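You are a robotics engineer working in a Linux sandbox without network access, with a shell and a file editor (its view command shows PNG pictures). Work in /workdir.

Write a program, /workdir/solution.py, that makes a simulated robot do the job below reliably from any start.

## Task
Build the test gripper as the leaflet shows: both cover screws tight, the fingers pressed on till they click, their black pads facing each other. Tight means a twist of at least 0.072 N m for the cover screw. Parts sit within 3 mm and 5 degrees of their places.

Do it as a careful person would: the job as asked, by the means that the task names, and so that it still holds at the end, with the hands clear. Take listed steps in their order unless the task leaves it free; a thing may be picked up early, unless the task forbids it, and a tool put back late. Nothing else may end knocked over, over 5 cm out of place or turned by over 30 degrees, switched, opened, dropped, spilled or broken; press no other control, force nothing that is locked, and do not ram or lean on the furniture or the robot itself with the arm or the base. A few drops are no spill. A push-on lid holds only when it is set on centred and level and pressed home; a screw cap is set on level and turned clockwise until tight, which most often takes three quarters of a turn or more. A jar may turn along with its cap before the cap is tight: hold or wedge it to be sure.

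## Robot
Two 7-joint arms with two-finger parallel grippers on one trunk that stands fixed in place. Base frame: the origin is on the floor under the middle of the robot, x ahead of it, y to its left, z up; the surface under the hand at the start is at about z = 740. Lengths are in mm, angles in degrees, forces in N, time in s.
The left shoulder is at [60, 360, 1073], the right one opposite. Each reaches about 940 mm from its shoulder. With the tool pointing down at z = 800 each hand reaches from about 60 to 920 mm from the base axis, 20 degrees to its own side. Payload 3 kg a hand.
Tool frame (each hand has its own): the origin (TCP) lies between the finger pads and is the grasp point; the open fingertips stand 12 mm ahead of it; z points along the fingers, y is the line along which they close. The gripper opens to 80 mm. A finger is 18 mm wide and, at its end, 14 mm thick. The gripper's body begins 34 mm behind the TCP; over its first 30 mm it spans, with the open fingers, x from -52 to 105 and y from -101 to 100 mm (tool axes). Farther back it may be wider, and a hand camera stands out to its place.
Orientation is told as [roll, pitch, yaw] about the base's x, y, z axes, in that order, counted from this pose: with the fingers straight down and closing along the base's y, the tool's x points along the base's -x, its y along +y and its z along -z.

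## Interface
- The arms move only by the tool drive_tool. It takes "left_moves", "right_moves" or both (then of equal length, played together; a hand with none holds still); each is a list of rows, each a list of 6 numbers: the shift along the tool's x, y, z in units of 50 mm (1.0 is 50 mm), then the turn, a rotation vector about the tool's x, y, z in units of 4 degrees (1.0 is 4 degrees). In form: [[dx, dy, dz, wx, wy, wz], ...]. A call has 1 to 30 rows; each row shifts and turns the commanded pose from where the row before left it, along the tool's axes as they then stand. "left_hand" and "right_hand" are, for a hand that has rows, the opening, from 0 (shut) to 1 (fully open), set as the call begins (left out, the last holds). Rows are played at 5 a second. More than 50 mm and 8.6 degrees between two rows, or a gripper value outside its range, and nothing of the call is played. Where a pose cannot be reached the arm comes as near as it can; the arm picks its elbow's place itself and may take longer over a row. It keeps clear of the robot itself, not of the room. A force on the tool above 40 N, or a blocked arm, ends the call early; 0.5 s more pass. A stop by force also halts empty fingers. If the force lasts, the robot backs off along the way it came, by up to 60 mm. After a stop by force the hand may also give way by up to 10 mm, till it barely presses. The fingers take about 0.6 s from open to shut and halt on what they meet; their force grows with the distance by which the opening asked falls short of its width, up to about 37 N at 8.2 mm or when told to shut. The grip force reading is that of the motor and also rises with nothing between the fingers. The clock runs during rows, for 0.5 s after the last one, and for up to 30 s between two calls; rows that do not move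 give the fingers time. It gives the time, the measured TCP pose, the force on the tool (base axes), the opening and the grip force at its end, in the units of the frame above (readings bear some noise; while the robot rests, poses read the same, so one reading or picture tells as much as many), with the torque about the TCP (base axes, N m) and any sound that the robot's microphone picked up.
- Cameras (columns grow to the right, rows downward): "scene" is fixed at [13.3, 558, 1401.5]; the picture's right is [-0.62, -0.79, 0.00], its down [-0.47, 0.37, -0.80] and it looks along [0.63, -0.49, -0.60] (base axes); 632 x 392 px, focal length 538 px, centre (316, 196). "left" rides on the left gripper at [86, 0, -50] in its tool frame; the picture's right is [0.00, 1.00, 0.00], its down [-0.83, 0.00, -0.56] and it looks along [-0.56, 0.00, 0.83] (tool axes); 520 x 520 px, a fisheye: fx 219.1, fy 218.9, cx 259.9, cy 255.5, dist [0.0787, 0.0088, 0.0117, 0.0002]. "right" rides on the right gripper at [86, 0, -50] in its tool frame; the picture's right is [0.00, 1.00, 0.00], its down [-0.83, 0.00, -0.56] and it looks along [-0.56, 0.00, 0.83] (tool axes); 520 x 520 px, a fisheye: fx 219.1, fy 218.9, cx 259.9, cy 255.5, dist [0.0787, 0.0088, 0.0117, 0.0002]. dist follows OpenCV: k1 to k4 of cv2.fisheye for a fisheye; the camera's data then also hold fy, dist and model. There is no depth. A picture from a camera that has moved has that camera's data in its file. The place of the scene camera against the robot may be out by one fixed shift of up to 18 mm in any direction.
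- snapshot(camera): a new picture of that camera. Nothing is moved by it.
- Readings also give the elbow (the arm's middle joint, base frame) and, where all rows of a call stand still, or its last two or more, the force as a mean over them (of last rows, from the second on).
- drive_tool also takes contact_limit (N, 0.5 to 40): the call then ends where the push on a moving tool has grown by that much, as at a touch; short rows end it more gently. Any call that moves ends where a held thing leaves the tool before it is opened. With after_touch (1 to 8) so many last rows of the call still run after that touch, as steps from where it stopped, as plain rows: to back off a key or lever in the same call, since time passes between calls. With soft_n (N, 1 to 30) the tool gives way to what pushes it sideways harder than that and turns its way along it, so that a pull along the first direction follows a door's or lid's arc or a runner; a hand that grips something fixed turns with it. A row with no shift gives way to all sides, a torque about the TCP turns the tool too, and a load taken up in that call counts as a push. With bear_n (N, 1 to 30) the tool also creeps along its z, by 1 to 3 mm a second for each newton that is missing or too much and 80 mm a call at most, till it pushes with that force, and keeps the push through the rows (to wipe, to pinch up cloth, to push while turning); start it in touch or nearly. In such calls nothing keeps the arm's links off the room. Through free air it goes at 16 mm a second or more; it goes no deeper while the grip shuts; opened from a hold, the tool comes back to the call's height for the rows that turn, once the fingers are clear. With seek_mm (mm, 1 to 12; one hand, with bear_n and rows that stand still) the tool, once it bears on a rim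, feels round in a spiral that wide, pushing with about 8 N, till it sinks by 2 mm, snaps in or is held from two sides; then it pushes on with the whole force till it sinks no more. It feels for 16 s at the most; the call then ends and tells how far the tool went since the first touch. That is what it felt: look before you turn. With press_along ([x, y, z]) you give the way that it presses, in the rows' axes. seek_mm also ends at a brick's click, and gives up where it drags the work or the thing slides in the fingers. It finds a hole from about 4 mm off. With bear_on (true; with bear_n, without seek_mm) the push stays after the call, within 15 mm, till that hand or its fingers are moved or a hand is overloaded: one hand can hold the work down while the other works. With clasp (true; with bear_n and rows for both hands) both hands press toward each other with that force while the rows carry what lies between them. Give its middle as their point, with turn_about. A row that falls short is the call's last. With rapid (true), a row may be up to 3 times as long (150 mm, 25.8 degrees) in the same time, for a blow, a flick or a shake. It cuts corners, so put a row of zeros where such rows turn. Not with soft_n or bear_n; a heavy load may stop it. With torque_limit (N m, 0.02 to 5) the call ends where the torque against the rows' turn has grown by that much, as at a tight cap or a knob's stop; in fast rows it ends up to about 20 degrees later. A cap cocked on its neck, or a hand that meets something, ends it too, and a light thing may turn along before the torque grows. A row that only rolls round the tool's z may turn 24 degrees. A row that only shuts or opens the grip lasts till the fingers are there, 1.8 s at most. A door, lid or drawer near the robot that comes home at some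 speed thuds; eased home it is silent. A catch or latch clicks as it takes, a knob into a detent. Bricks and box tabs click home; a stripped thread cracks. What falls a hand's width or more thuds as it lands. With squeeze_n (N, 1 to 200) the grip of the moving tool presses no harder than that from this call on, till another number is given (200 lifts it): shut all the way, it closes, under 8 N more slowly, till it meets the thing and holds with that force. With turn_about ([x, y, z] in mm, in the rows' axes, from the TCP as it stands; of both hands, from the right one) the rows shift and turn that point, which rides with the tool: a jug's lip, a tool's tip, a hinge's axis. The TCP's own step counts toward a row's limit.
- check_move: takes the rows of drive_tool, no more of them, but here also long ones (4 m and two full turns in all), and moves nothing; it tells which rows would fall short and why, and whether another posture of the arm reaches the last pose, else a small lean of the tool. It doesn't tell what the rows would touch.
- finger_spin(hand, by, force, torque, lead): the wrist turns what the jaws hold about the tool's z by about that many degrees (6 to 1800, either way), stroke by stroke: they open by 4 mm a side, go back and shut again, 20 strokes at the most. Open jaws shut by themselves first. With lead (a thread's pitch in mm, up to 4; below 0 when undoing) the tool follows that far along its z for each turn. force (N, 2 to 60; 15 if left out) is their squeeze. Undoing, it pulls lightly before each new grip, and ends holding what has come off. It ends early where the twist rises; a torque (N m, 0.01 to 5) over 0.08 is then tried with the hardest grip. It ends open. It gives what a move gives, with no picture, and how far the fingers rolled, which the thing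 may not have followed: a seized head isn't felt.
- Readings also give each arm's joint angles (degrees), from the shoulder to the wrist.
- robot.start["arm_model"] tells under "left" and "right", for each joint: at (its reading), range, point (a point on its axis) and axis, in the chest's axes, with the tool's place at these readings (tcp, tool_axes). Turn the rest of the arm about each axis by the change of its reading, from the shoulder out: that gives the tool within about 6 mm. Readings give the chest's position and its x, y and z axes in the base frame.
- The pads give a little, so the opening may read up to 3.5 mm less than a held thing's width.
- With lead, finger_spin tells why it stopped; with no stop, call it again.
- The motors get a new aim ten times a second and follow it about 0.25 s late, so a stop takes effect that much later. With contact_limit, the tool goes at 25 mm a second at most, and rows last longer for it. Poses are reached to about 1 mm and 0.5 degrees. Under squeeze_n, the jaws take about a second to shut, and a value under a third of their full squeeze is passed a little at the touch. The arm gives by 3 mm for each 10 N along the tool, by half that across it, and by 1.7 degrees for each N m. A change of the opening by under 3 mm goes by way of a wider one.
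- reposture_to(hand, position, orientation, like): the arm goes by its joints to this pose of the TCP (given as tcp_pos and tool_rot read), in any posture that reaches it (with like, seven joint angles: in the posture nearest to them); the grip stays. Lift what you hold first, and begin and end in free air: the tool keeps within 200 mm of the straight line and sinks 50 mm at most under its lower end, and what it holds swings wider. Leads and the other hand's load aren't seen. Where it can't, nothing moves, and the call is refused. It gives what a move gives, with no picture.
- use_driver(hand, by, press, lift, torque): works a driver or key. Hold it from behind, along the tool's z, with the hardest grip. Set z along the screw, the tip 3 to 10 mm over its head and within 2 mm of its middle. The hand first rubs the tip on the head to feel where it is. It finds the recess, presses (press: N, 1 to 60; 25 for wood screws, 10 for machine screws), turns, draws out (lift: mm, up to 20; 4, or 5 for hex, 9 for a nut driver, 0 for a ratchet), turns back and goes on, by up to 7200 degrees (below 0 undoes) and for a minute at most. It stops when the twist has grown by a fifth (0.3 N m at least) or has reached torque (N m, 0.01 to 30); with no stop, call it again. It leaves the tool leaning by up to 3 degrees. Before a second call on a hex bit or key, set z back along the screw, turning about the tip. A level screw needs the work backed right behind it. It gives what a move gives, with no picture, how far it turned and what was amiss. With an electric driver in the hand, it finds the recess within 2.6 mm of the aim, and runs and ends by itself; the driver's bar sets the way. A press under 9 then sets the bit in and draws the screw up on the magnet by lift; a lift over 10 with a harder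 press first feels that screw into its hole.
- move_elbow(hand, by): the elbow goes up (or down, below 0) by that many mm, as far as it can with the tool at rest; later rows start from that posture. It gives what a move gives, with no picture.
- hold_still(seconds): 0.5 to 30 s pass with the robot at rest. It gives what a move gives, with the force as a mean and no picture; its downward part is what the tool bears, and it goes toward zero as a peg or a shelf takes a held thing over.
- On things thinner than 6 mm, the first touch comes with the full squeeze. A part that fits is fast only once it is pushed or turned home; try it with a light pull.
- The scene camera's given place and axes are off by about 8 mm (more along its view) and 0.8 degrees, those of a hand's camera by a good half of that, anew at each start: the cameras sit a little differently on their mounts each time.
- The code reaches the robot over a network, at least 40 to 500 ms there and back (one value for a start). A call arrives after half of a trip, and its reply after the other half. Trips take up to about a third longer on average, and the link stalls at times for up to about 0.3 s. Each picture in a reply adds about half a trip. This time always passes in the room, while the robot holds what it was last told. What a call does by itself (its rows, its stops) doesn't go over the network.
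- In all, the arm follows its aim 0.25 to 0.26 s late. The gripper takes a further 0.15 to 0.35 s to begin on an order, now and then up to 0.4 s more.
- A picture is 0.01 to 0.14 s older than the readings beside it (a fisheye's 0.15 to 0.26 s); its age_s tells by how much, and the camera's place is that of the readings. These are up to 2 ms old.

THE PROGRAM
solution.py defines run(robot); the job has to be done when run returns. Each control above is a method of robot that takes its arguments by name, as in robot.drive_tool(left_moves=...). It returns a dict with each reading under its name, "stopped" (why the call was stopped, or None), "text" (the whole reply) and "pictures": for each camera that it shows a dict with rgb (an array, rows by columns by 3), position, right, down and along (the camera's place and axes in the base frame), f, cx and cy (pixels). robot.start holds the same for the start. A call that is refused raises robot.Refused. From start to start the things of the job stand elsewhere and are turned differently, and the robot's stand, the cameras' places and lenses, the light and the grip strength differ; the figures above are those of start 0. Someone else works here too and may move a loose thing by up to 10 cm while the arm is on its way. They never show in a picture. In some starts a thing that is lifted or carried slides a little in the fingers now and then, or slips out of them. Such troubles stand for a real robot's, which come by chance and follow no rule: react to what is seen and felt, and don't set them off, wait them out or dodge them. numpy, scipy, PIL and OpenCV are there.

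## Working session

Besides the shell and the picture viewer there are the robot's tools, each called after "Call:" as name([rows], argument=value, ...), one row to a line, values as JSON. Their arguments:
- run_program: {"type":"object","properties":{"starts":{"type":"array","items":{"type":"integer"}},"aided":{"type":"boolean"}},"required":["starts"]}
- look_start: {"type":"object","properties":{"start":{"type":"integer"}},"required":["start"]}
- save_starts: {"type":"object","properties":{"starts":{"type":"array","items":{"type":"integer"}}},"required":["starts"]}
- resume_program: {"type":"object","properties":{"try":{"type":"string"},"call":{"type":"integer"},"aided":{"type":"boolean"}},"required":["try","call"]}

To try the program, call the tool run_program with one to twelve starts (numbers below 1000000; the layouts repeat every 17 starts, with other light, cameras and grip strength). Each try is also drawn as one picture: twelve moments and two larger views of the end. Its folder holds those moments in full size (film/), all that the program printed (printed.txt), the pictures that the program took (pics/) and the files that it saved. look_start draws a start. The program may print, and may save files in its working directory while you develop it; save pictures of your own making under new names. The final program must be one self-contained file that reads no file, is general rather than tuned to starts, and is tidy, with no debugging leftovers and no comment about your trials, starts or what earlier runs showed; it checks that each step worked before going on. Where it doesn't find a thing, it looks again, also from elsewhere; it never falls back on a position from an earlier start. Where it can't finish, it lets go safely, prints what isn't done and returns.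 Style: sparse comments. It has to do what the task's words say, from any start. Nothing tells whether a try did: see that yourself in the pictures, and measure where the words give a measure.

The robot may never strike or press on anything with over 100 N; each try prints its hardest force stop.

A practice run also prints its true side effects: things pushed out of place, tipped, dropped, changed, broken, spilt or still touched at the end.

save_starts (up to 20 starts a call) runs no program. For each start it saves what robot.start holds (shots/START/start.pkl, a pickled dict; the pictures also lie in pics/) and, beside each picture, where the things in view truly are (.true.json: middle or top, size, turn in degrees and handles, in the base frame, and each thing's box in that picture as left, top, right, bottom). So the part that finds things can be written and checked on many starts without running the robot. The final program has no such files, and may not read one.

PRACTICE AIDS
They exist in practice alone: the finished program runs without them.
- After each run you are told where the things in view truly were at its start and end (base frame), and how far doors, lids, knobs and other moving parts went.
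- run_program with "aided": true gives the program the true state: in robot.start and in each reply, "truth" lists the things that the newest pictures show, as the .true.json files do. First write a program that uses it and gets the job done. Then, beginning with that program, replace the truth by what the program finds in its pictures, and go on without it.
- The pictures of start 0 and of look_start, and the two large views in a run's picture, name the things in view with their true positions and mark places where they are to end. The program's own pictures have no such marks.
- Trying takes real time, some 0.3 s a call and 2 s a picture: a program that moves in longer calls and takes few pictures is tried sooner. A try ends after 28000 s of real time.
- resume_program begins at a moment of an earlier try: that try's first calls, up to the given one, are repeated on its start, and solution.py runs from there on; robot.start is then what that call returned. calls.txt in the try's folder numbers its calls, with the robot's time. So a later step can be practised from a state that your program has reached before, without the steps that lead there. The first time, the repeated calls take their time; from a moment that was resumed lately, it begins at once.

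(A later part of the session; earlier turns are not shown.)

```bash
cd /workdir; cat src/i_build.py
```

```text
# ---------------------------------------------------------------- the job

# The heights above its place at which a part is lined up on the way in, and how far short of it it counts as in.
STAGES = {'pinion': (15,), 'rack': (15,), 'cover': (26, 8), 'screw': (12,), 'finger': (19,)}
NEARLY_IN = {'pinion': 6, 'rack': 8, 'cover': 2.5, 'screw': 2.1, 'finger': 11}

# The driver's tip, over the body's top: where it is offered to a screw, and where it is in a screw that is home.
OFFERED, SUNK = 19.5, 8.2
TIGHT, PATIENCE = 0.2, 5400.0


class Builder(Handler):
    def __init__(self, robot):
        super().__init__(robot)
        self.tight, self.doubtful = [], []

    @property
    def body(self):
        return self.bench.built[0]

    def fitted(self, name):
        return [p for p in self.bench.built if p.kind == name]

    def insist(self, step, *arguments):
        tries = 10
        while True:
            try:
                return step(*arguments)
            except FAULTS as trouble:
                tries -= 5 if isinstance(trouble, Missing) else 1
                if tries <= 0 or self.state['clock'] > PATIENCE:
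                    raise
                print(f'{trouble}; trying again')
                self.clear_up(isinstance(trouble, Mislaid))

    def clear_up(self, mislaid=False):
        for _ in range(3):
            try:
                self.recover()
                if mislaid:
                    self.find_work()
                return
            except FAULTS as trouble:
                print(trouble)

    def workplaces(self, body):
        return [(price + abs(yaw) / 45, T) for yaw in (0, 30, -30, 60, -60, 90)
                for price, spot in clearings(self.bench, self.arms.values(), body, BODY.corners @ turn(Z, yaw).T)
                for T in twins('body', standing(BODY, spot, turn(Z, yaw)))]

    def set_up(self):
        """Stands the body where both hands have room, and sets both cameras by it."""
        bench, body = self.bench, self.find('body')
        if not (moved := self.bring(body, self.workplaces(body))):
            self.make_room(body)
            raise Trouble('the body was hemmed in')
        body = moved
        views = []
        for name in sorted(HANDS, key=lambda n: apart(self.arms[n].aim, body.T)[0]):
            views += self.watch(self.take_turn(name), body, 4, 160.0)
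        refine(views, [body], SPANS, LOOSE, bench.scenery)
        if match(views, body, bench.scenery) < 0.45 or angle(body.T[:3, 2], Z) > 2:
            raise Trouble('the body does not stand as it should')
        bench.tune(views)
        bench.board.T[2, 3] = body.T[2, 3] - BODY_HEIGHT
        bench.built.append(body)
        bench.move_work(body.T)

    def open_places(self, name):
        """The places for the kind that are still empty; a finger's follows its rack."""
        back = inverse(self.body.T)
        places = PLACES[name]
        if name == 'finger':
            places = [back @ rack.T @ pose((0, 0, POCKET + 7)) for rack in self.fitted('rack')]
        return [T for T in places if all(apart(back @ p.T, T)[0] > 15 for p in self.fitted(name))]

    def misfit(self, part, place):
        """How far the part is from the place, in the place's axes, and by what angle."""
        off = min((inverse(self.body.T @ place) @ T for T in twins(part.kind, part.T)), key=lambda T: apart(T, pose())[1])
        return off[:3, 3], angle(off[:3, 2], Z) if KINDS[part.kind].spins > 2 else apart(off, pose())[1]

    def seated(self, part):
        for place in self.open_places(part.kind):
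            off, arc = self.misfit(part, place)
            if part.kind == 'screw':
                off[2] = max(off[2] - 0.5, 0)
            limits = (12 if part.kind in SLIDING else 1.5, 1.5, 1.5)
            if (np.abs(off) < limits).all() and arc < (7 if part.kind == 'screw' else 4):
                return True
        return False

    def mount(self, name):
        for _ in range(6):
            part = self.find(name)
            if self.seated(part):
                return self.accept(part)
            if name == 'finger':
                self.centre()
            goals = [(0.0, T) for place in self.open_places(name) for T in twins(name, self.body.T @ place)]
            if plan := choose(self.bench, self.arms.values(), part, goals, 32):
                arm, goal = self.pick(part, plan), plan.goal
                break
            if plan := self.turn_up(part):
                arm = self.hand_over(self.pick(part, plan), plan.goal, TOP_GRIPS[name])
                if (goal := destination(self.bench, arm, goals)) is not None:
                    break
                self.put_back(arm)
            else:
                self.rearrange(part)
        else:
            raise Trouble(f'the {name} cannot be brought to its place')
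        place = inverse(self.body.T) @ goal
        self.insert(arm, place)
        self.bench.move_work(shifted(self.body.T, (arm.load - self.body.T @ place)[:3, 3]))
        self.confirm(arm, self.let_go(arm, self.body.T @ place), place)

    def insert(self, arm, place):
        name, stages = arm.held.kind, STAGES[arm.held.kind]

        def tool(height):
            return arm.bringing(self.body.T @ shifted(place, height * Z))

        def short():
            arm.check_grip()
            return (inverse(self.body.T) @ arm.load)[2, 3] - place[2, 3]

        self.travel(arm, tool(stages[0] + (24 if name == 'finger' else 14)))
        for _ in range(3):
            self.track(self.look(arm.name))
            snaps = self.snaps
            for height in stages:
                if not arm.move(tool(height), step=3.0, degrees=2.0, contact_limit=6):
                    break
                arm.settle(tool(height))
            else:
                arm.move(tool(-1.0), step=1.5, contact_limit=6)
            if short() > 2.1 and self.snaps == snaps:
                arm.feel(3, 8)
            if name == 'screw' and 2.1 < short() < 5:
                arm.feel(2, 8)
            if name == 'finger' and short() < NEARLY_IN[name]:
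                self.press_home(arm, snaps)
            if self.snaps > snaps if name == 'finger' else short() < NEARLY_IN[name]:
                return
            arm.shift(max(stages[0] + 6 - short(), 10) * Z, step=3.0)
        raise Trouble(f'the {name} does not go in')

    def press_home(self, arm, snaps):
        for force in (8, 14, 22):
            if self.snaps == snaps:
                arm.shift(-(2 + force / 3) * Z, step=0.8, contact_limit=force)

    def confirm(self, arm, part, place):
        views = self.watch(arm, part, 2, 150.0 + 0.4 * part.shape.radius)
        self.track(views, FAINT)
        part.T = self.body.T @ place
        rating = follow(views, part, (3, 3, 3, 4, 4, 4), self.scenery, self.bench.in_place(part.kind, part.middle))
        if rating < 0.42 or not self.seated(part):
            self.bench.parts.remove(part)
            self.astray.append((part.kind, part.middle))
            raise Trouble(f'the {part.kind} does not sit in its place')
        self.accept(part)

    def accept(self, part):
        place = min(PLACES[part.kind], key=lambda T: apart(self.body.T @ T, part.T)[0] + apart(self.body.T @ T, part.T)[1] / 99)
        slide = self.misfit(part, place)[0] * (part.kind in SLIDING, 0, 0)
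        part.T = self.body.T @ place @ pose(slide)
        self.bench.built.append(part)

    def centre(self):
        """Slides the racks, by their posts or by the fingers on them, to their places."""
        fingers = self.fitted('finger')
        parts = fingers + [rack for rack in self.fitted('rack') if all(apart(rack.T, p.T)[1] > 90 for p in fingers)]
        places = {p: min(PLACES[p.kind], key=lambda T: apart(self.body.T @ T, p.T)[1]) for p in parts}
        for _ in range(4):
            views = self.watch(self.nearer(self.body.middle), Thing('work', COVER, shifted(self.body.T, 10 * Z)), 3, 190.0)
            self.track(views)
            for part, place in places.items():
                trials = [(self.body.T @ place, np.arange(-18, 19, 1.5)[:, None] * part.T[:3, 0])]
                follow(views, part, (4, 4, 0.3, 0.3, 0.3, 0.3), self.scenery, trials)
                part.T = self.body.T @ place @ pose(self.misfit(part, place)[0] * X)
            astray = [part for part, place in places.items() if apart(part.T, self.body.T @ place)[0] > 1.3]
            if not astray:
                return
            for part in astray:
                self.slide(part, self.body.T @ places[part])
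        raise Trouble('a rack does not stay in its place')

    def tighten(self):
        while self.doubtful:
            self.bench.built.remove(self.doubtful.pop())
        while self.open_places('screw'):
            self.mount('screw')
        if slack := [screw for screw in self.fitted('screw') if screw not in self.tight]:
            arm = self.take_driver()
            for screw in slack:
                self.drive(screw)
                self.tight.append(screw)
            self.put_back(arm)

    def take_driver(self):
        for _ in range(4):
            driver = self.find('screwdriver')
            if plan := self.turn_up(driver):
                return self.pass_driver(self.pick(driver, plan))
            if self.driver_is_home(driver) or not self.bring(driver, [(0.0, self.driver_home)]):
                self.make_room(driver)
        raise Trouble('there is no way to take hold of the screwdriver')

    def size_up(self, screw):
        """Holds the driver over the screw, and sees how it sits in the fingers and where the work stands."""
        left, right = self.arms['left'], self.arms['right']
        posts = [self.watching('right', self.body.T[:3, 3] + 50 * Z, distance, yaw, elevation)
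                 for distance in (380, 420) for yaw in (85, 70, 100) for elevation in (25, 35)]
        self.travel(right, next(self.free(right, posts), posts[0]), 80)
        self.travel(left, self.offering(screw, 20))
        views = self.look(*HANDS)
        self.check_driver(left, views)
        self.track(views)

    def offering(self, screw, above=0.0):
        tip = (*screw.T[:2, 3], self.body.T[2, 3] + OFFERED + above)
        return pose(tip - DOWN @ self.arms['left'].held.T[:3, 3], DOWN)

    def drive(self, screw):
        """Turns the screw till it has twice refused to go on, with its head down on the cover."""
        left, misses, refusals = self.arms['left'], 0, 0
        self.size_up(screw)
        for _ in range(14):
            crept = left.held.T[:3, 3] - TOP_GRIPS['screwdriver'][0].T[:3, 3]
            if misses % 3 == 2 or abs(crept[2]) > 7 or np.linalg.norm(crept) > 22:
                self.pass_driver(self.pass_driver(left))
                self.size_up(screw)
                misses += misses % 3 == 2
            left.move(self.offering(screw), step=4.0, contact_limit=6)
            left.settle(self.offering(screw))
            reply = self.call('use_driver', hand='left', by=3000, press=8, lift=4, torque=TIGHT)
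            left.aim = stop = left.pose
            left.shift(20 * Z, step=5.0)
            self.size_up(screw)
            if 'twist has grown' in reply['text'] and (stop @ left.held.T)[2, 3] < self.body.T[2, 3] + SUNK + 2:
                if refusals and reply['turned'] < 45:
                    return
                refusals += 1
            elif reply['turned'] < 90:
                misses += 1
            if misses > 4:
                break
        self.doubtful.append(screw)
        raise Trouble('a screw does not get tight')

    def driver_is_home(self, driver):
        home = driver.T if self.driver_home is None else self.driver_home
        return apart(driver.T, home)[0] < 25 and angle(driver.T[:3, 2], home[:3, 2]) < 12

    def put_driver_back(self):
        for _ in range(4):
            driver = self.find('screwdriver')
            if self.driver_is_home(driver):
                return
            if not self.bring(driver, [(0.0, self.driver_home)]):
                self.make_room(driver)
        raise Trouble('the screwdriver does not stay in its place')

    def steps(self):
        return [('look the kit over', self.take_stock), ('stand the body ready', self.set_up),
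                ('put the pinion in', self.mount, 'pinion'),
                ('put the first rack in', self.mount, 'rack'), ('line it up', self.centre),
                ('put the second rack in', self.mount, 'rack'), ('line it up', self.centre),
                ('put the cover on', self.mount, 'cover'),
                ('put the first screw in', self.mount, 'screw'), ('put the second screw in', self.mount, 'screw'),
                ('tighten the screws', self.tighten),
                ('press the first finger on', self.mount, 'finger'), ('press the second finger on', self.mount, 'finger'),
                ('put the screwdriver back', self.put_driver_back), ('line the fingers up', self.centre)]


def run(robot):
    builder = Builder(robot)
    steps = builder.steps()
    try:
        while steps:
            builder.insist(*steps[0][1:])
            steps.pop(0)
        print('The gripper is built.')
    except FAULTS as trouble:
        print(f'Gave up: {trouble}. Not done: {", ".join(step[0] for step in steps)}.')
    builder.clear_up()
```

```bash
cd /workdir; cat src/a_geom.py src/b_shapes.py
```

```text
"""Builds the test gripper: pinion, two racks, cover, two screws, two fingers."""
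import copy
import functools
import itertools
from collections import namedtuple

import cv2
import numpy as np
from scipy import ndimage
from scipy.spatial import ConvexHull
from scipy.spatial.transform import Rotation

X, Y, Z = np.eye(3)
DOWN = np.diag([-1.0, 1.0, -1.0])
HANDS = ('left', 'right')


class Trouble(Exception):
    """A step did not work out."""


class Missing(Trouble):
    """A part is nowhere to be seen."""


class Mislaid(Trouble):
    """The work has been moved."""


# A fit that degenerates ends in a ValueError; it is worth another try as well.
FAULTS = (Trouble, ValueError)


# ---------------------------------------------------------------- geometry

def unit(v):
    return v / (np.linalg.norm(v, axis=-1, keepdims=True) + 1e-12)


def turn(axis, degrees):
    return Rotation.from_rotvec(np.radians(degrees) * np.asarray(axis, float)).as_matrix()


def pose(p=(0, 0, 0), R=None):
    T = np.eye(4)
    T[:3, 3] = p
    if R is not None:
        T[:3, :3] = R
    return T


def inverse(T):
    return pose(-T[:3, :3].T @ T[:3, 3], T[:3, :3].T)


def carry(T, P):
    return np.asarray(P, float) @ T[:3, :3].T + T[:3, 3]


def shifted(T, d):
    return pose(T[:3, 3] + d, T[:3, :3])


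def nudged(T, d):
    return T @ pose(d[:3], Rotation.from_rotvec(d[3:]).as_matrix())


def rotvec(R):
    return Rotation.from_matrix(R).as_rotvec()


def angle(a, b):
    return np.degrees(np.arctan2(np.linalg.norm(np.cross(a, b)), np.dot(a, b)))


def heading(v):
    return np.degrees(np.arctan2(v[1], v[0]))


def apart(A, B):
    """Distance and angle between two poses."""
    return (np.linalg.norm(A[:3, 3] - B[:3, 3]),
            np.degrees(np.linalg.norm(rotvec(A[:3, :3].T @ B[:3, :3]))))


def swing(a, b):
    """The shortest rotation that takes direction a to direction b."""
    axis = np.cross(a, b)
    if np.linalg.norm(axis) < 1e-9:
        axis = np.cross(a, X if abs(a[0]) < 0.9 else Y)
    return turn(unit(axis), angle(a, b))


def thinned(items, most):
    return items[np.linspace(0, len(items) - 1, min(most, len(items))).astype(int)]


def grid(half_x, half_y, step):
    xs, ys = (np.arange(-(half // step), half // step + 1) * step for half in (half_x, half_y))
    return np.stack(np.meshgrid(xs, ys, [0.0], indexing='ij'), -1)[:, :, 0]


def box(x0, x1, y0, y1, z0, z1):
    return np.array(list(itertools.product((x0, x1), (y0, y1), (z0, z1))), float)


def ring(radius, z, x=0.0, y=0.0, n=24):
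    a = np.arange(n) * 2 * np.pi / n
    return np.stack([x + radius * np.cos(a), y + radius * np.sin(a), np.full(n, float(z))], 1)


def lathe(profile, x=0.0, y=0.0, n=24):
    return np.vstack([ring(r, z, x, y, n) for r, z in profile])


class Shape:
    """A union of convex solids, with points sampled along the edges that a camera can see."""

    def __init__(self, solids, marks=(), step=2.0):
        hulls = [ConvexHull(s) for s in solids]
        self.corners = np.vstack(solids)
        planes = [h.equations[np.unique(h.equations.round(4) + 0.0, axis=0, return_index=True)[1]] for h in hulls]
        self.planes = np.vstack(planes)
        self.firsts = np.cumsum([0] + [len(p) for p in planes[:-1]])
        self.middle = (self.corners.min(0) + self.corners.max(0)) / 2
        self.radius = np.linalg.norm(self.corners - self.middle, axis=1).max()
        rows = []
        for h in hulls:
            for i, others in enumerate(h.neighbors):
                for k, j in enumerate(others):
                    na, nb = h.equations[i, :3], h.equations[j, :3]
                    if j > i and na @ nb < 0.9999:
                        a, b = h.points[np.delete(h.simplices[i], k)]
                        rows += [(p, unit(b - a), na, nb) for p in self.along(a, b, step)]
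        rows = np.array(rows)
        rows = rows[self.is_edge(rows)]
        drawn = [(p, unit(b - a), n, n) for loop, n in marks
                 for a, b in zip(loop, np.roll(loop, 1, 0)) for p in self.along(a, b, step)]
        rounded = np.einsum('ij,ij->i', rows[:, 2], rows[:, 3]) > 0.84
        self.rounded = np.r_[rounded, np.zeros(len(drawn), bool)]
        self.points, self.tangents, self.na, self.nb = np.array(list(rows) + drawn).transpose(1, 0, 2)
        self.skin = self.spread(hulls, 3.0 if self.radius < 150 else 10.0)

    @staticmethod
    def along(a, b, step):
        n = max(1, int(np.linalg.norm(b - a) / step))
        return a + (b - a) * (np.arange(n)[:, None] + 0.5) / n

    def is_edge(self, rows):
        a = np.radians(np.arange(36) * 10 + 3)[:, None, None]
        around = np.cos(a) * rows[:, 2] + np.sin(a) * np.cross(rows[:, 1], rows[:, 2])
        filled = (self.distance(rows[:, 0] + 0.1 * around) < 0).sum(0)
        return (filled != 18) & (filled < 33)

    def spread(self, hulls, step):
        out = [self.corners]
        for h in hulls:
            for a, b, c in h.points[h.simplices]:
                n = int(max(np.linalg.norm(b - a), np.linalg.norm(c - a), np.linalg.norm(c - b)) / step) + 1
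                u, v = np.tril_indices(n + 1)
                out.append(a + np.outer(u / n, b - a) + np.outer(v / n, c - b))
        P = np.vstack(out)
        P = P[np.unique(np.floor(P / step), axis=0, return_index=True)[1]]
        return P[self.distance(P) > -0.3]

    def distance(self, P):
        """How far points lie outside (a lower bound); below zero inside."""
        d = P @ self.planes[:, :3].T + self.planes[:, 3]
        return np.maximum.reduceat(d, self.firsts, axis=-1).min(-1)

    def crossing(self, P, eye, grow):
        """The share of the way from each point to the eye after which the shape is left behind."""
        near = np.linalg.norm(np.cross(unit(P - eye), self.middle - eye), axis=1) < self.radius + 2 * abs(grow)
        d0 = P[near] @ self.planes[:, :3].T + self.planes[:, 3] - grow
        slope = self.planes[:, :3] @ eye + self.planes[:, 3] - grow - d0
        slope[np.abs(slope) < 1e-9] = 1e-9
        t = -d0 / slope
        enter = np.maximum.reduceat(np.where(slope < 0, t, 0), self.firsts, axis=1)
        leave = np.minimum.reduceat(np.where(slope > 0, t, 1), self.firsts, axis=1)
        share = np.zeros(len(P))
        share[near] = np.where(np.maximum(enter, 0) < np.minimum(leave, 1), np.minimum(leave, 1), 0).max(1)
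        return share

    def hides(self, P, eye, grow=-0.05):
        return self.crossing(P, eye, grow) > 0

    def seen_from(self, eye):
        sight = eye - self.points
        fa, fb = np.einsum('ij,ij->i', sight, self.na) > 0, np.einsum('ij,ij->i', sight, self.nb) > 0
        lengthwise = np.abs(np.einsum('ij,ij->i', unit(sight), self.tangents)) > 0.95
        found = np.flatnonzero(np.where(self.rounded, fa != fb, fa | fb) & ~lengthwise)
        return found[~self.hides(self.points[found], eye)]


# ---------------------------------------------------------------- the kit, in mm

def rectangle(x0, x1, y0, y1, z):
    return np.array([(x0, y0, z), (x1, y0, z), (x1, y1, z), (x0, y1, z)], float)


SCREW_X, POST_X, POCKET, BODY_HEIGHT = 57.0, 35.0, 12.0, 46.0

# Body: the origin is the middle of its top face, x its long way.
BODY = Shape(
    [box(-66, 66, -27, 27, -36, -POCKET), box(-66, -46, -27, 27, -POCKET, 0), box(46, 66, -27, 27, -POCKET, 0),
     box(-46, 46, 21.6, 27, -POCKET, 0), box(-46, 46, -27, -21.6, -POCKET, 0),
     box(-49.5, 49.5, -41.5, 41.5, -BODY_HEIGHT, -37), box(-30, 30, -20, 20, -37, -36)],
    [(ring(2.5, 0, s * SCREW_X, 0, 10), Z) for s in (-1, 1)], step=3.0)

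# Cover: the origin is the middle of its underside.
COVER = Shape(
    [box(-66, 66, s * 8, s * 27, 0, 6) for s in (-1, 1)] + [box(s * 43.5, s * 66, -8, 8, 0, 6) for s in (-1, 1)]
    + [box(-18.5, 18.5, -8, 8, 0, 6)],
    [(ring(r, 6, s * SCREW_X, s * y, 10), Z) for s in (-1, 1) for r, y in ((2.75, 0), (2.2, 18))], step=3.0)

# Rack: the origin is under its post, x runs along its toothed arm.
RACK = Shape(
    [box(-9, 9, -21, 21, 0, 11), box(9, 48, 10, 21, 0, 11),
     np.vstack([box(-5, 5, -7, 7, 11, 32), rectangle(-4, 4, -6, 6, 34)])], step=1.5)

# Finger: the origin is under its socket, x points the way its pad faces.
FINGER = Shape(
    [box(-9.5, 9.5, -11.2, 11.2, 0, 24),
     np.vstack([rectangle(-9.5, 9.5, -9.5, 9.5, 24), rectangle(1.6, 9.5, -9.5, 9.5, 66)]),
     box(9.5, 12, -8.5, 8.5, 40, 64)], step=1.5)

PINION = Shape([lathe([(10.6, 0), (10.6, 11)], n=20)], [(ring(3.15, 11, n=40), Z), (ring(3.15, 0, n=40), -Z)], step=2.0)

# Screw: the origin is its tip.
SCREW = Shape([lathe([(2.3, 0), (2.3, 14)], n=16), lathe([(4.5, 14), (4.5, 16.5), (3.5, 18)], n=16)],
              [(ring(2.1, 18, n=12), Z)], step=1.0)

# Screwdriver: the origin is its tip, z runs up its handle.
DRIVER = Shape(
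    [lathe([(0.5, 0), (2.85, 4), (2.85, 101)], n=12), lathe([(8, 101), (12.2, 104), (13.3, 110), (12.5, 125.7)], n=16),
     lathe([(12.3, 125.7), (15.4, 142), (16.2, 160), (16.5, 193), (15, 199.5), (10.5, 203), (5, 204)], n=16)],
    [(np.array([a, b]), unit((a + b) * (1, 1, 0))) for loop in (ring(2.95, 13.5, n=6), ring(16.6, 187.7, n=16))
     for a, b in zip(loop, np.roll(loop, 1, 0))], step=4.0)

# tint: the share of it that shows its colour. rests: the sides on which it can lie, the usual one first.
# spins: how often it repeats about its z. mark: the point of it that stands out in its colour.
# reach: how far from there that may seem to be. sure: how well close pictures must bear it out.
Kind = namedtuple('Kind', 'shape count colour tint rests spins mark reach sure')
KINDS = {
    'body': Kind(BODY, 1, 'dark', 0.4, [-Z], 2, (0, 0, -15), 48, 0.45),
    'cover': Kind(COVER, 1, 'red', 0.7, [-Z], 2, (0, 0, 3), 32, 0.45),
    'screwdriver': Kind(DRIVER, 1, 'yellow', 0.4, [(-1, 0, -0.05)], 1, (0, 0, 113), 16, 0.28),
    'finger': Kind(FINGER, 2, 'orange', 0.5, [-Z, -X, Y, -Y, (1, 0, -0.06), (-1, 0, 0.26)], 1, (0, 0, 16), 21, 0.42),
    'pinion': Kind(PINION, 1, 'yellow', 0.85, [-Z, -X], 24, (0, 0, 6), 10, 0.36),
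    'rack': Kind(RACK, 2, 'steel', 0.4, [-Z, -X, (0, 0.84, 0.55), Y, -Y, (0.46, 0, 0.89)], 1, (12, 4, 8), 30, 0.42),
    'screw': Kind(SCREW, 2, 'steel', 0.4, [-Z, (-1, 0, -0.15), Z], 24, (0, 0, 11), 9, 0.25),
}
TURNED, SLIDING = ('screwdriver', 'pinion', 'screw'), ('rack', 'finger')

# Each part's places in the body's frame; a screw's is where it drops in, before it is turned.
HALVES = [pose(R=turn(Z, yaw)) for yaw in (0, 180)]
PLACES = {'pinion': [pose((0, 0, -POCKET))], 'rack': [half @ pose((-POST_X, 0, -POCKET)) for half in HALVES],
          'cover': [pose()], 'screw': [half @ pose((SCREW_X, 0, -3)) for half in HALVES],
          'finger': [half @ pose((-POST_X, 0, 7)) for half in HALVES]}

# Board: the origin is the middle of its top. It bears a strip and the cover's two supports.
BOARD_THICK = 10.0
FITTINGS = [box(155, 239, 7, 32, 0, 8), box(162, 170, 60, 130, 0, 8), box(230, 238, 60, 130, 0, 8)]
BOARD_BOXES = [box(-309.3, 309.3, -159.3, 159.3, -BOARD_THICK, 0)] + FITTINGS
LABEL = Shape([box(-296, -184, -151, -135, -1, 0)], step=50.0)
BOARD, FITTED = Shape(BOARD_BOXES, [(rectangle(-296, -184, -151, -135, 0), Z)], step=8.0), Shape(FITTINGS, step=8.0)

# Leaflet: the origin is the middle of its foot, it leans back along y.
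LEAFLET = Shape([np.vstack([rectangle(-210, 210, 0, 0.6, 0), rectangle(-210, 210, 139.4, 140, 262)])], step=10.0)
LEAFLET_STAND = Shape([np.vstack([rectangle(-210, 210, 0, 200, -20), LEAFLET.corners])], step=100.0)

# The robot's own hand, in its tool frame. A jaw's origin is on its pad.
JAW = Shape([box(-8.7, 8.7, 0.3, 14.7, -6.3, 11), box(-10.5, 10.5, 12, 25.5, -34, -22),
             np.vstack([rectangle(-9, 9, 8, 15, -6), rectangle(-10.5, 10.5, 15, 25.5, -22)])], step=20.0)
BROW = Shape([box(-21, 21, -101, 101, -60, -34)], step=40.0)
PALM = Shape([np.vstack([rectangle(-21, 21, -101, 101, -34), box(-32, 32, -104, 104, -110, -60)]),
              box(-53, -30, -50, 50, -82, -44), box(66, 106, -15, 15, -70, -31), box(30, 70, -6, 6, -90, -50),
              lathe([(50, -100), (62, -150), (62, -290)], n=10)], step=20.0)

# The lines of the open jaws that the hand's own camera sees clearly.
JAW_LINES = [((7.8, 41, 9.7), (7.8, 48.5, 9.7)), ((-8.5, 41, -6.3), (-8.5, 48.5, -6.3)),
             ((8.8, 49.45, -5), (8.8, 49.45, 8.5)), ((8.45, 54.6, -4), (8.45, 54.6, 8.5)),
             ((8, 48.75, -6), (-7, 48.75, -6)), ((8.85, 56.35, -8.1), (10.05, 63.85, -20.1)),
             ((10.35, 65.3, -24), (10.35, 65.3, -32))]
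OPEN_JAWS = Shape([box(-1, 1, -1, 1, -200, -199)],
                  [(np.array(ends) * (1, s, 1), X) for ends in JAW_LINES for s in (-1, 1)], step=2.0)
```

```bash
cd /workdir; cat src/c_vision.py
```

```text
# ---------------------------------------------------------------- pictures

HUES = {'red': 10, 'orange': 53, 'yellow': 76}
SPANS = (6, 5, 4, 3, 2)


class Camera:
    """A camera's nominal mount, and how far it really sits from that."""

    def __init__(self, name, mount):
        self.name, self.mount = name, mount
        self.error, self.grey = np.zeros(6), np.full(3, 130.0)


class View:
    def __init__(self, picture, camera, tools, gaps):
        self.camera, self.tools, self.gaps = camera, tools, gaps
        self.rgb = picture['rgb']
        self.told = tools.get(camera.name, np.eye(4)) @ camera.mount
        self.focal = np.array([picture['f'], picture.get('fy', picture['f'])])
        self.centre = np.array([picture['cx'], picture['cy']])
        self.fisheye = picture['dist'] if picture.get('model') == 'fisheye' else None
        self.hands = [p for name in HANDS for p in hand_parts(name, gaps[name], BROW if name == camera.name else PALM)]
        self.slopes, self.maps = None, {}

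    @property
    def pose(self):
        return nudged(self.told, self.camera.error)

    def bend(self, t):
        k, s = self.fisheye, t * t
        return t * (1 + s * (k[0] + s * (k[1] + s * (k[2] + s * k[3]))))

    def pixels(self, C):
        """Pixels of points given in the camera's own axes."""
        if self.fisheye is None:
            return C[..., :2] / np.maximum(C[..., 2:], 1e-3) * self.focal + self.centre
        r = np.linalg.norm(C[..., :2], axis=-1, keepdims=True) + 1e-9
        return self.bend(np.minimum(np.arctan2(r, C[..., 2:]), 1.6)) * C[..., :2] / r * self.focal + self.centre

    def project(self, P):
        return self.pixels(carry(inverse(self.pose), P))

    def rays(self, uv):
        """Directions through pixels, in the camera's own axes."""
        xy = (np.asarray(uv, float) - self.centre) / self.focal
        r = np.linalg.norm(xy, axis=-1, keepdims=True) + 1e-12
        if self.fisheye is None:
            t = np.arctan(r)
        else:
            table = np.linspace(0, 1.6, 1601)
            t = np.interp(r, self.bend(table), table)
        return np.concatenate([np.sin(t) * xy / r, np.cos(t)], -1)

    def inside(self, uv, margin=3):
        h, w = self.rgb.shape[:2]
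        ok = (uv > margin).all(-1) & (uv < np.array([w, h]) - 1 - margin).all(-1)
        if self.fisheye is not None:
            ok &= np.linalg.norm(uv - self.centre, axis=-1) < 255 - margin
        return ok

    def gradients(self):
        if self.slopes is None:
            image = cv2.GaussianBlur(self.rgb.astype(np.float32), (0, 0), 0.6)
            light = cv2.GaussianBlur(image.mean(2), (0, 0), 4)[..., None]
            self.slopes = [cv2.Scharr(image, -1, i, 1 - i) / 32 * np.sqrt(140 / (light + 20)) for i in (1, 0)]
        return self.slopes

    def sharpness(self, uv, normals):
        """Strength of an edge across the normals, less that along them."""
        gx, gy = (sample(g, uv) for g in self.gradients())
        nx, ny = normals[..., :1], normals[..., 1:]
        return np.linalg.norm(gx * nx + gy * ny, axis=-1), np.linalg.norm(gy * nx - gx * ny, axis=-1)

    def tensor(self):
        gx, gy = self.gradients()
        return (gx * gx).sum(2), (gx * gy).sum(2), (gy * gy).sum(2)

    def corners(self):
        if 'corners' not in self.maps:
            xx, xy, yy = (cv2.GaussianBlur(t, (0, 0), 2.0) for t in self.tensor())
            least = np.maximum((xx + yy) / 2 - np.hypot((xx - yy) / 2, xy) - 0.05 * (xx + yy), 0)
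            self.maps['corners'] = least / (least + 8)
        return self.maps['corners']

    def likeness(self, uv, colour):
        """How much the pixels look like the colour, judged against the grey of the board."""
        shade = np.log((sample(self.rgb, uv) + 6.0) / self.camera.grey)
        a, b = shade[..., 0] - shade[..., 1], shade[..., 1] - shade[..., 2]
        if colour in HUES:
            off = np.abs(np.degrees(np.arctan2(b, a)) - HUES[colour])
            return np.clip(np.hypot(a, b) * 4 - 1, 0, 1) * np.clip((15 - off) / 6, 0, 1)
        plain = np.clip((0.3 - np.hypot(a, b)) * 7, 0, 1)
        return plain * np.clip(-0.8 - 2.5 * shade.mean(-1), 0, 1) if colour == 'dark' else plain

    def evidence(self, span):
        """For each pixel and each of eight directions, how clear an edge lies within span pixels."""
        if span not in self.maps:
            xx, xy, yy = self.tensor()
            power, way = xx + yy, 0.5 * np.arctan2(2 * xy, xx - yy)
            clarity = power / (power + 25) * power / (cv2.dilate(power, np.ones((3, 3))) + 1e-6)
            clarity *= self.inside(np.indices(power.shape)[::-1].transpose(1, 2, 0), 4)
            disc = cv2.getStructuringElement(cv2.MORPH_ELLIPSE, (2 * span - 1,) * 2)
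            layers = np.stack([cv2.dilate(clarity * np.cos(way - k * np.pi / 8) ** 8, disc) for k in range(8)], -1)
            layers = cv2.GaussianBlur(layers, (0, 0), 0.3 + span / 2.5)
            self.maps[span] = (layers - 0.5 * layers.mean(-1, keepdims=True)).astype(np.float16)
        return self.maps[span]


def sample(image, uv):
    flat = np.asarray(uv, np.float32).reshape(-1, 2)
    n = len(flat)
    padded = np.zeros((n // 1024 + 1, 1024, 2), np.float32)
    padded.reshape(-1, 2)[:n] = flat
    values = cv2.remap(image, padded, None, cv2.INTER_LINEAR)
    return values.reshape((-1,) + image.shape[2:])[:n].reshape(uv.shape[:-1] + image.shape[2:])


class Thing:
    def __init__(self, kind, shape, T, hand=None):
        self.kind, self.shape, self.T, self.hand = kind, shape, T, hand

    @property
    def middle(self):
        return carry(self.T, self.shape.middle)

    @property
    def pivot(self):
        """The point about which it is likeliest to have turned: its middle, or the pads while it is held."""
        return inverse(self.T)[:3, 3] if self.hand else self.shape.middle

    @property
    def fringe(self):
        return {'jaw': 0.8, 'palm': 0.8, 'board': -1.0}.get(self.kind, -0.3)

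    def place(self, view):
        """Its pose in the base frame when the picture was taken; T is in the tool frame while a hand holds it."""
        return view.tools[self.hand] @ self.T if self.hand else self.T


def hand_parts(name, gap, palm=PALM):
    jaws = [Thing('jaw', JAW, pose((0, s * gap / 2, 0), turn(Z, 90 - 90 * s)), name) for s in (1, -1)]
    return jaws + [Thing('palm', palm, pose(), name)]


def outline(view, thing, others=()):
    """The thing's edge points that the view shows: their indices, pixels and normals in the picture."""
    camera = view.pose
    T = inverse(camera) @ thing.place(view)
    shown = thing.shape.seen_from(inverse(T)[:3, 3])
    P = thing.shape.points[shown]
    uv = view.pixels(carry(T, P))
    keep = view.inside(uv)
    for other in [] if thing.shape is OPEN_JAWS else view.hands + list(others):
        if other is not thing and keep.any():
            back = inverse(other.place(view))
            keep &= ~other.shape.hides(carry(back @ thing.place(view), P), carry(back, camera[:3, 3]), other.fringe)
    shown, uv = shown[keep], uv[keep]
    way = unit(view.pixels(carry(T, P[keep] + 0.1 * thing.shape.tangents[shown])) - uv)
    return shown, uv, way[:, ::-1] * (1, -1)


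def find_edges(view, uv, normals, span):
    """Offsets along the normals to the likeliest edges within span pixels, and how clear these are."""
    step = 0.5 if span < 8 else 1.0
    offsets = np.arange(-span - step, span + 1.5 * step, step)
    across, along = view.sharpness(uv[:, None] + offsets[:, None] * normals[:, None], normals[:, None])
    mid = across[:, 1:-1]
    peak = (mid > across[:, :-2]) & (mid >= across[:, 2:]) & (mid > 1.5 * along[:, 1:-1])
    merit = peak * mid / (mid + 12) * np.exp(-(offsets[1:-1] / span) ** 2)
    k = merit.argmax(1)
    a, b, c = (across[np.arange(len(uv)), k + i] for i in range(3))
    found = merit.max(1) > 0
    shift = np.where(found, 0.5 * (a - c) / np.minimum(a - 2 * b + c, -1e-6), 0)
    return offsets[k + 1] + step * shift, found * b ** 2 / (b ** 2 + 25)


def constraints(view, thing, others, span):
    """Edge points of the model, and the planes through the camera in which the picture puts them."""
    shown, uv, normals = outline(view, thing, others)
    if len(shown) < 4:
        return None
    offsets, clarity = find_edges(view, uv, normals, span)
    at = uv + offsets[:, None] * normals
    planes = unit(np.cross(view.rays(at), view.rays(at + normals[:, ::-1] * (1, -1))))
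    return thing.shape.points[shown], planes, clarity


def refine(views, things, spans, slack, others=(), cameras=()):
    """Fits the things' poses to the views, and the mounts of the given cameras with them.

    slack is how far a pose may plausibly move: three lengths and three angles, in its parent's axes.
    """
    pairs = list(itertools.product(views, range(len(things))))
    slack = np.broadcast_to(slack, (len(things), 6))
    for camera in cameras:
        if camera.name in HANDS:
            pairs += [(v, len(things)) for v in views if v.camera is camera and v.gaps[camera.name] > 79]
            things = things + [Thing('jaws', OPEN_JAWS, np.eye(4), camera.name)]
            slack = np.vstack([slack, np.full(6, 1e-3)])
    firsts, pivots = [t.T for t in things], [t.pivot for t in things]
    stiffness = 1 / (slack * np.r_[1, 1, 1, [np.pi / 180] * 3]) ** 2
    n = 6 * (len(things) + len(cameras))
    for span in spans:
        seen = [(v, k, constraints(v, things[k], others, span)) for v, k in pairs]
        for _ in range(2):
            H, g = np.zeros((n, n)), np.zeros(n)
            for view, k, found in seen:
                if found is None:
                    continue
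                thing, (P, planes, clarity) = things[k], found
                T = inverse(view.pose) @ thing.place(view)
                C = carry(T, P)
                scale = view.focal[0] / np.linalg.norm(C, axis=1, keepdims=True)
                residual = (C * planes * scale).sum(1)
                R = thing.T[:3, :3]
                across = planes @ T[:3, :3] @ R.T
                J = np.c_[across, np.cross((P - pivots[k]) @ R.T, across)]
                index = 6 * k + np.arange(6)
                if view.camera in cameras:
                    J = np.c_[J, -planes, -np.cross(C, planes)]
                    index = np.r_[index, 6 * (len(things) + cameras.index(view.camera)) + np.arange(6)]
                J = J * scale
                weight = clarity / (1 + (residual / max(0.6, span / 3)) ** 2) ** 2 / max(1, span / 3) ** 2
                H[np.ix_(index, index)] += J.T @ (J * weight[:, None])
                g[index] += J.T @ (residual * weight)
            drift = [np.r_[carry(t.T, p) - carry(f, p), rotvec(t.T[:3, :3] @ f[:3, :3].T)]
                     for t, f, p in zip(things, firsts, pivots)] + [c.error for c in cameras]
            prior = np.concatenate(list(stiffness) + [1 / np.r_[3, 3, 7, [0.008] * 3] ** 2] * len(cameras))
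            steps = -np.linalg.solve(H + np.diag(prior), g + prior * np.concatenate(drift)).reshape(-1, 6)
            for thing, pivot, d in zip(things, pivots, steps):
                R = Rotation.from_rotvec(d[3:]).as_matrix() @ thing.T[:3, :3]
                thing.T = pose(carry(thing.T, pivot) + d[:3] - R @ pivot, R)
            for camera, d in zip(cameras, steps[len(things):]):
                camera.error = camera.error + d


def match(views, thing, others=()):
    """The share of the thing's visible edges that the views bear out."""
    hits = []
    for view in views:
        shown, uv, normals = outline(view, thing, others)
        if len(shown) >= 4:
            offsets, clarity = find_edges(view, uv, normals, 2)
            hits.append(clarity * np.exp(-(offsets / 1.3) ** 2))
    return float(np.concatenate(hits).mean()) if hits else 0.0


def hunt(views, shape, trials, span, most=60):
    """Tries each pose at each of its offsets; gives the best place of each pose with its score, best first."""
    found = []
    for T, offsets in trials:
        total, count = np.zeros(len(offsets)), 0
        for view in views:
            back = inverse(view.pose)
            shown = thinned(shape.seen_from(inverse(back @ T)[:3, 3]), most)
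            P = shape.points[shown]
            C = carry(back @ T, P)
            way = view.pixels(carry(back @ T, P + 0.1 * shape.tangents[shown])) - view.pixels(C)
            layer = np.rint(np.arctan2(-way[:, 0], way[:, 1]) * 8 / np.pi).astype(int) % 8
            uv = np.rint(view.pixels((C + (offsets @ back[:3, :3].T)[:, None]).astype(np.float32))).astype(int)
            u, v = (np.clip(uv[..., i], 0, view.rgb.shape[1 - i] - 1) for i in (0, 1))
            total += view.evidence(span)[v, u, layer].sum(1, dtype=float)
            count += len(shown)
        found.append((total.max() / max(count, 1), shifted(T, offsets[total.argmax()])))
    return sorted(found, key=lambda item: -item[0])


def follow(views, thing, slack, others, trials):
    """Fits the thing anew, from where it was and from the best of the trials; tells how well it fits."""
    others = [other for other in others if other is not thing]
    fits = []
    for T in [thing.T] + [T for _, T in hunt(views, thing.shape, trials, 2)[:3]]:
        seen = Thing(thing.kind, thing.shape, T)
        refine(views, [seen], SPANS, slack, others)
        fits.append((match(views, seen, others) - 0.04 * bool(fits), seen.T))
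    rating, thing.T = max(fits, key=lambda fit: fit[0])
    return rating


def aim_by_jaws(view):
    """Finds roughly where a hand's camera sits from how it sees the open jaws."""
    tool, axes = view.tools[view.camera.name], view.told[:3, :3]
    offsets = (grid(9, 9, 1.5)[:, :, None] + np.arange(-16, 17, 2)[:, None] * Z).reshape(-1, 3)
    seen = hunt([view], OPEN_JAWS, [(tool, offsets @ axes.T)], 2, 120)[0][1]
    view.camera.error[:3] = (tool - seen)[:3, 3] @ axes
```

```bash
cd /workdir; cat src/d_arm.py src/f_crew.py
```

```text
# ---------------------------------------------------------------- the arms

EMPTY = 1.5


def tool_axes(yaw, lean=Z):
    """Tool axes for a heading, leaning so that the wrist lies along lean from the fingers."""
    return swing(Z, lean) @ turn(Z, yaw) @ DOWN


def yaw_and_lean(R):
    lean = -R[:, 2]
    return heading(-(swing(lean, Z) @ R)[:, 0]), lean


def rotations(axis, angles):
    K = np.cross(np.eye(3), axis)
    return np.eye(3) + np.sin(angles)[:, None, None] * K + (1 - np.cos(angles))[:, None, None] * (K @ K)


class Kinematics:
    def __init__(self, model, chest):
        self.at, self.limits = np.radians(model['at']), np.radians(model['range'])
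        self.points, self.axes = carry(chest, model['point']), unit(np.array(model['axis']) @ chest[:3, :3].T)
        self.tool = chest @ pose(model['tcp'], np.array(model['tool_axes']).T)
        self.shoulder = self.points[0]
        self.side = np.sign(self.axes[6, 2])

    def forward(self, q):
        R, p = np.tile(np.eye(3), (len(q), 1, 1)), np.zeros((len(q), 3))
        points, axes = [], []
        for i in range(7):
            points.append(R @ self.points[i] + p)
            axes.append(R @ self.axes[i])
            R = R @ rotations(self.axes[i], q[:, i] - self.at[i])
            p = points[-1] - R @ self.points[i]
        return R @ self.tool[:3, 3] + p, R @ self.tool[:3, :3], np.stack(points, 1), np.stack(axes, 1)

    def wrist(self, T):
        """The tool's yaw, counted the way round that the last joint can get there."""
        bearing = heading(T[:3, 3] - self.shoulder)
        middle = bearing + self.side * np.degrees(self.limits[6].mean())
        return middle + (yaw_and_lean(T[:3, :3])[0] - middle + 180) % 360 - 180

    def solve(self, poses):
        """Elbow-up joint angles for the poses, and the degrees that they leave to the nearest limit."""
        poses = np.asarray(poses)
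        bearing = np.radians([heading(T[:3, 3] - self.shoulder) for T in poses])
        q = np.tile(np.radians([0, 30, 0, 100, 0, 50, 0.0]), (len(poses), 1))
        q[:, 0] = -self.side * bearing
        q[:, 6] = self.side * (np.radians([self.wrist(T) for T in poses]) - bearing)
        for k in range(24):
            p, R, points, axes = self.forward(q)
            error = np.c_[(poses[:, :3, 3] - p) / 300, rotvec(poses[:, :3, :3] @ R.transpose(0, 2, 1))]
            J = np.concatenate([np.cross(axes, p[:, None] - points) / 300, axes], 2)
            solver = J @ np.linalg.inv(J.transpose(0, 2, 1) @ J + 2e-3 * np.eye(6))
            pull = -0.4 * q * np.eye(7)[2] * (k < 16)
            step = pull + (solver @ (error - (pull[:, None] @ J)[:, 0])[..., None])[..., 0]
            step /= np.maximum(1, np.abs(step).max(1, keepdims=True) / 0.35)
            q = np.clip(q + step, *self.limits.T)
        spare = np.degrees(np.minimum(q - self.limits[:, 0], self.limits[:, 1] - q))
        spare[:, 3] = np.minimum(spare[:, 3], np.degrees(q[:, 3]) - 27)
        return q, np.where(np.linalg.norm(error, axis=1) < 0.01, spare.min(1), -99), points


def line(A, B, step, degrees):
    distance, arc = apart(A, B)
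    n = max(1, int(np.ceil(max(distance / step, arc / degrees))))
    way = rotvec(A[:3, :3].T @ B[:3, :3])
    return [pose(A[:3, 3] + (B[:3, 3] - A[:3, 3]) * s, A[:3, :3] @ Rotation.from_rotvec(way * s).as_matrix())
            for s in np.arange(1, n + 1) / n]


def rows_through(poses):
    steps = [inverse(A) @ B for A, B in zip(poses, poses[1:])]
    return [np.r_[D[:3, 3] / 50, np.degrees(rotvec(D[:3, :3])) / 4].tolist() for D in steps]


class Arm:
    def __init__(self, rig, name):
        self.rig, self.name = rig, name
        start = rig.state
        self.model = Kinematics(start['arm_model'][name], pose(start['chest position'], np.array(start['chest axes']).T))
        self.aim = self.pose
        self.held, self.taken_from = None, None

    def read(self, key):
        return np.array(self.rig.state[f'{self.name}_{key}'], float)

    @property
    def pose(self):
        return pose(self.read('tcp_pos'), Rotation.from_euler('xyz', self.read('tool_rot'), degrees=True).as_matrix() @ DOWN)

    @property
    def gap(self):
        return float(self.read('finger_gap'))

    @property
    def load(self):
        """Where the thing is that it holds."""
        return self.pose @ self.held.T

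    def check_grip(self):
        if self.gap < EMPTY:
            raise Trouble(f'the {self.held.kind} has slipped out')

    def bringing(self, T):
        """The tool pose that puts the held thing at T."""
        return T @ inverse(self.held.T)

    def strain(self, poses):
        """How hard the poses are to take: nought if with ease, endless if not at all."""
        spare = self.model.solve(poses)[1]
        return np.where(spare > 3, np.maximum(25 - spare, 0) / 4, np.inf)

    def play(self, path, gap=None, **options):
        """Drives through the poses; tells whether it got to the last one."""
        if gap is not None:
            options[f'{self.name}_hand'] = float(np.clip(gap / 80, 0, 1))
        for first in range(0, len(path), 30):
            part = path[first:first + 30]
            reply = self.rig.call('drive_tool', **{f'{self.name}_moves': rows_through([self.aim] + part)}, **options)
            distance, arc = apart(self.pose, part[-1])
            astray = distance > 3 or arc > 1.5
            self.aim = self.pose if astray or reply['stopped'] else part[-1]
            if reply['stopped'] or astray and 'out of reach' in reply['text']:
                return False
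        return True

    def raise_elbow(self):
        """Brings the elbow back up; left to itself it swings out toward the furniture."""
        sag = self.model.solve([self.aim])[2][0, 3, 2] - self.read('elbow')[2]
        if sag > 20:
            self.rig.call('move_elbow', hand=self.name, by=float(sag))

    def move(self, T, step=30.0, degrees=8.0, rest=0, **options):
        return self.play(line(self.aim, T, step, degrees) + [T] * rest, **options)

    def shift(self, d, **options):
        return self.move(shifted(self.aim, d), **options)

    def wait(self, rows=1, **options):
        return self.play([self.aim] * rows, **options)

    def feel(self, reach, force):
        """Presses down and feels round for a hole."""
        self.rig.call('drive_tool', **{f'{self.name}_moves': [[0.0] * 6] * 3}, bear_n=force, seek_mm=reach,
                      press_along=(-self.aim[2, :3]).tolist())
        self.aim = self.pose

    def settle(self, T, within=0.3, tries=5):
        """Brings the measured pose onto T, as the joints stick a little."""
        for attempt in range(tries):
            now = self.pose
            off = np.linalg.norm((now[:3, 3] - T[:3, 3]) * (1, 1, 0.5))
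            if off < within * (1 + attempt / 4) and apart(now, T)[1] < 0.3:
                break
            self.aim = now if attempt or apart(now, self.aim)[0] < 0.8 else pose((now + self.aim)[:3, 3] / 2, self.aim[:3, :3])
            self.move(T, step=3.0, degrees=1.0)

    def sweep(self, A, B, step=45.0):
        """Poses from A to B that turn the wrist the way round that it can go."""
        yaws = [self.model.wrist(T) for T in (A, B)]
        leans = [-T[:3, 2] for T in (A, B)]
        arc = np.hypot(yaws[1] - yaws[0], angle(*leans))
        n = max(1, int(np.ceil(max(apart(A, B)[0] / step, arc / 7.5))))
        return [pose(A[:3, 3] * (1 - s) + B[:3, 3] * s,
                     tool_axes(yaws[0] * (1 - s) + yaws[1] * s, unit(leans[0] * (1 - s) + leans[1] * s)))
                for s in np.arange(1, n + 1) / n]


class Rig:
    """The robot with its last readings and its cameras."""

    def __init__(self, robot):
        self.robot, self.state, self.snaps = robot, robot.start, 0
        self.arms = {name: Arm(self, name) for name in HANDS}
        self.cameras = {}
        for name, picture in robot.start['pictures'].items():
            axes = Rotation.from_matrix(np.stack([picture[k] for k in ('right', 'down', 'along')], 1)).as_matrix()
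            carrier = self.arms[name].pose if name in HANDS else np.eye(4)
            self.cameras[name] = Camera(name, inverse(carrier) @ pose(picture['position'], axes))

    def call(self, control, **arguments):
        try:
            self.state = getattr(self.robot, control)(**arguments)
        except self.robot.Refused as refusal:
            raise Trouble(f'{control} was refused: {refusal}') from refusal
        self.snaps += any(line.startswith('heard') and 'snap' in line for line in self.state['text'].splitlines())
        return self.state

    def view(self, name, picture):
        return View(picture, self.cameras[name], {n: a.pose for n, a in self.arms.items()},
                    {n: a.gap for n, a in self.arms.items()})

    def look(self, *names):
        self.call('hold_still', seconds=0.5)
        return [self.view(name, self.robot.snapshot(camera=name)['pictures'][name]) for name in names]

    def watching(self, name, target, distance, yaw, elevation):
        """The tool pose from which its camera looks at the target, so many degrees below level."""
        mount = self.cameras[name].mount
        R = turn(Z, yaw) @ turn(Y, elevation - 90 + angle(mount[:3, 2], Z)) @ DOWN
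        return pose(target - R @ (distance * mount[:3, 2] + mount[:3, 3]), R)


# ---------------------------------------------------------------- getting about and looking

# Each survey: where along and across the board the cameras aim, their heading, elevations and height.
SURVEYS = [((270, 90), (-70, 130), 0, (64, 56), 200), ((290, 170, 55), (-170, 210), 0, (80, 70), 165),
           ((290, 170, 55), (-90, 130), 70, (58, 66), 150), ((460, 330, 200, 65), (-170, 0, 200), -60, (70, 60), 160)]


class Crew(Rig):
    """The two arms at the bench: one works while the other stands aside."""

    def __init__(self, robot):
        super().__init__(robot)
        self.bench = Bench([self.view(name, picture) for name, picture in robot.start['pictures'].items()])

    def pieces(self, arm):
        return hand_parts(arm.name, 80) + ([arm.held] if arm.held else [])

    def raised(self, arm, T, extra=0.0):
        """T, or as far above it as brings the hand and its load over everything on the bench."""
        tops = [self.bench.level + 66] + [carry(p.T, p.shape.corners)[:, 2].max() for p in self.bench.parts]
        lowest = min(carry(T @ p.T, p.shape.corners)[:, 2].min() for p in self.pieces(arm))
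        return shifted(T, Z * max(0, max(tops) + (30 if arm.held else 14) + extra - lowest))

    def route(self, arm, B):
        """A way to B: the rise, and the rest."""
        bench, pieces, step = self.bench, self.pieces(arm), 30.0 if arm.held else 48.0
        for extra in (0, 40, 80, 130, 190):
            A1, B1 = self.raised(arm, arm.aim, extra), self.raised(arm, B, extra)
            stops = [A1] + [self.raised(arm, T) for T in arm.sweep(A1, B1, step)]
            allowed = min(15, bench.off_leaflet(A1, pieces) - 1, bench.off_leaflet(B1, pieces) - 1)
            if all(bench.off_leaflet(T, pieces) > allowed for T in stops):
                rise = line(arm.aim, A1, step, 8.4) if A1[2, 3] > arm.aim[2, 3] + 1 else []
                across = [T for P, Q in zip(stops, stops[1:]) for T in line(P, Q, 48.0, 8.4)]
                return rise, across + [B1] + line(B1, B, 25.0, 8.4)
        raise Trouble('there is no free way past the leaflet')

    def travel(self, arm, T, gap=None):
        rise, rest = self.route(arm, T)
        legs = [[]]
        for stop in rest:
            if len(legs[-1]) > 1 and angle(legs[-1][0][:3, 2], stop[:3, 2]) > 32:
                legs.append([])
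            legs[-1].append(stop)
        going = arm.play(rise)
        for leg in legs:
            if going:
                arm.raise_elbow()
                going = arm.play(leg, gap)
        if not going:
            raise Trouble(f'the {arm.name} arm did not get there: {self.state["stopped"] or "out of reach"}')

    def park(self, arm):
        """Takes the arm aside, and unwinds its joints if they have wound up."""
        home = pose((520, 580 * np.sign(arm.model.shoulder[1]), self.bench.level + 290), DOWN)
        if apart(arm.aim, home)[0] > 20:
            self.travel(arm, home, None if arm.held else 80)
        angles = np.degrees(arm.model.solve([arm.pose])[0][0])
        if not arm.held and np.abs(arm.read('joint angles') - angles).max() > 75:
            self.call('reposture_to', hand=arm.name, position=arm.read('tcp_pos').tolist(),
                      orientation=arm.read('tool_rot').tolist(), like=angles.tolist())
            arm.aim = arm.pose

    def other(self, arm):
        return next(other for other in self.arms.values() if other is not arm)

    def take_turn(self, name):
        self.park(self.other(self.arms[name]))
        return self.arms[name]

    def nearer(self, point):
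        """The arm that stands best for the point, with the other one out of its way."""
        return self.take_turn(min(HANDS, key=lambda n: np.linalg.norm(point - self.arms[n].model.shoulder)
                                  + 0.1 * np.linalg.norm(point - self.arms[n].aim[:3, 3])))

    def free(self, arm, poses, margin=15.0):
        """Those of the poses, in their order, at which the open hand can stand."""
        bench, pieces = self.bench, self.pieces(arm)
        for T, spare in zip(poses, arm.model.solve(poses)[1]):
            if spare > 6 and min(bench.off_leaflet(T, pieces), bench.off_ground(T, pieces),
                                 bench.off_parts(T, pieces, bench.parts)) > margin:
                yield T

    def watch(self, arm, thing, count=2, distance=175.0):
        """Pictures of the thing from several sides."""
        target, mount = thing.middle, self.cameras[arm.name].mount
        poses = [self.watching(arm.name, target, distance + back, yaw, elevation)
                 for yaw in range(-180, 180, 30) for elevation, back in ((56, 0), (42, 30), (70, 0), (56, 70), (30, 100))]
        eyes = np.array([(T @ mount)[:3, 3] for T in poses])
        merit = np.array([2 * self.bench.in_sight(eye, thing) - angle(T[:3, 2], -Z) / 150
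                          - np.linalg.norm(eye - target) / 250 for T, eye in zip(poses, eyes)])
        views, fresh = [], np.full(len(poses), 1.0)
        for _ in range(count):
            turning = np.array([abs(arm.model.wrist(T) - arm.model.wrist(arm.aim)) for T in poses])
            order = np.argsort(turning / 500 - merit - fresh)
            T = next(self.free(arm, [poses[k] for k in order]), None)
            if T is None:
                raise Trouble(f'the {arm.name} camera cannot get near the {thing.kind}')
            self.travel(arm, T, 80)
            views += self.look(arm.name)
            fresh = np.minimum(fresh, [angle(eye - target, views[-1].pose[:3, 3] - target) / 70 for eye in eyes])
        return views

    def survey(self, alongs, acrosses, yaw, elevations, height):
        """Pictures of the whole board and the table round it."""
        views = []
        for name in sorted(HANDS, key=lambda n: abs(self.arms[n].aim[1, 3])):
            arm = self.take_turn(name)
            side = -np.sign(arm.model.shoulder[1])
            for row, across in enumerate(acrosses):
                for along in alongs[::(-1) ** row]:
                    spot = carry(self.bench.board.T, (side * along, across, 0))
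                    toward = unit((arm.model.shoulder - spot) * (1, 1, 0))
                    poses = [self.watching(name, spot + toward * back, height / np.sin(np.radians(e)), side * yaw, e)
                             for back in range(0, 260, 20) for e in elevations]
                    for T in itertools.islice(self.free(arm, poses, 25), 1):
                        self.travel(arm, T, 80)
                        views += self.look(name)
        return views
```

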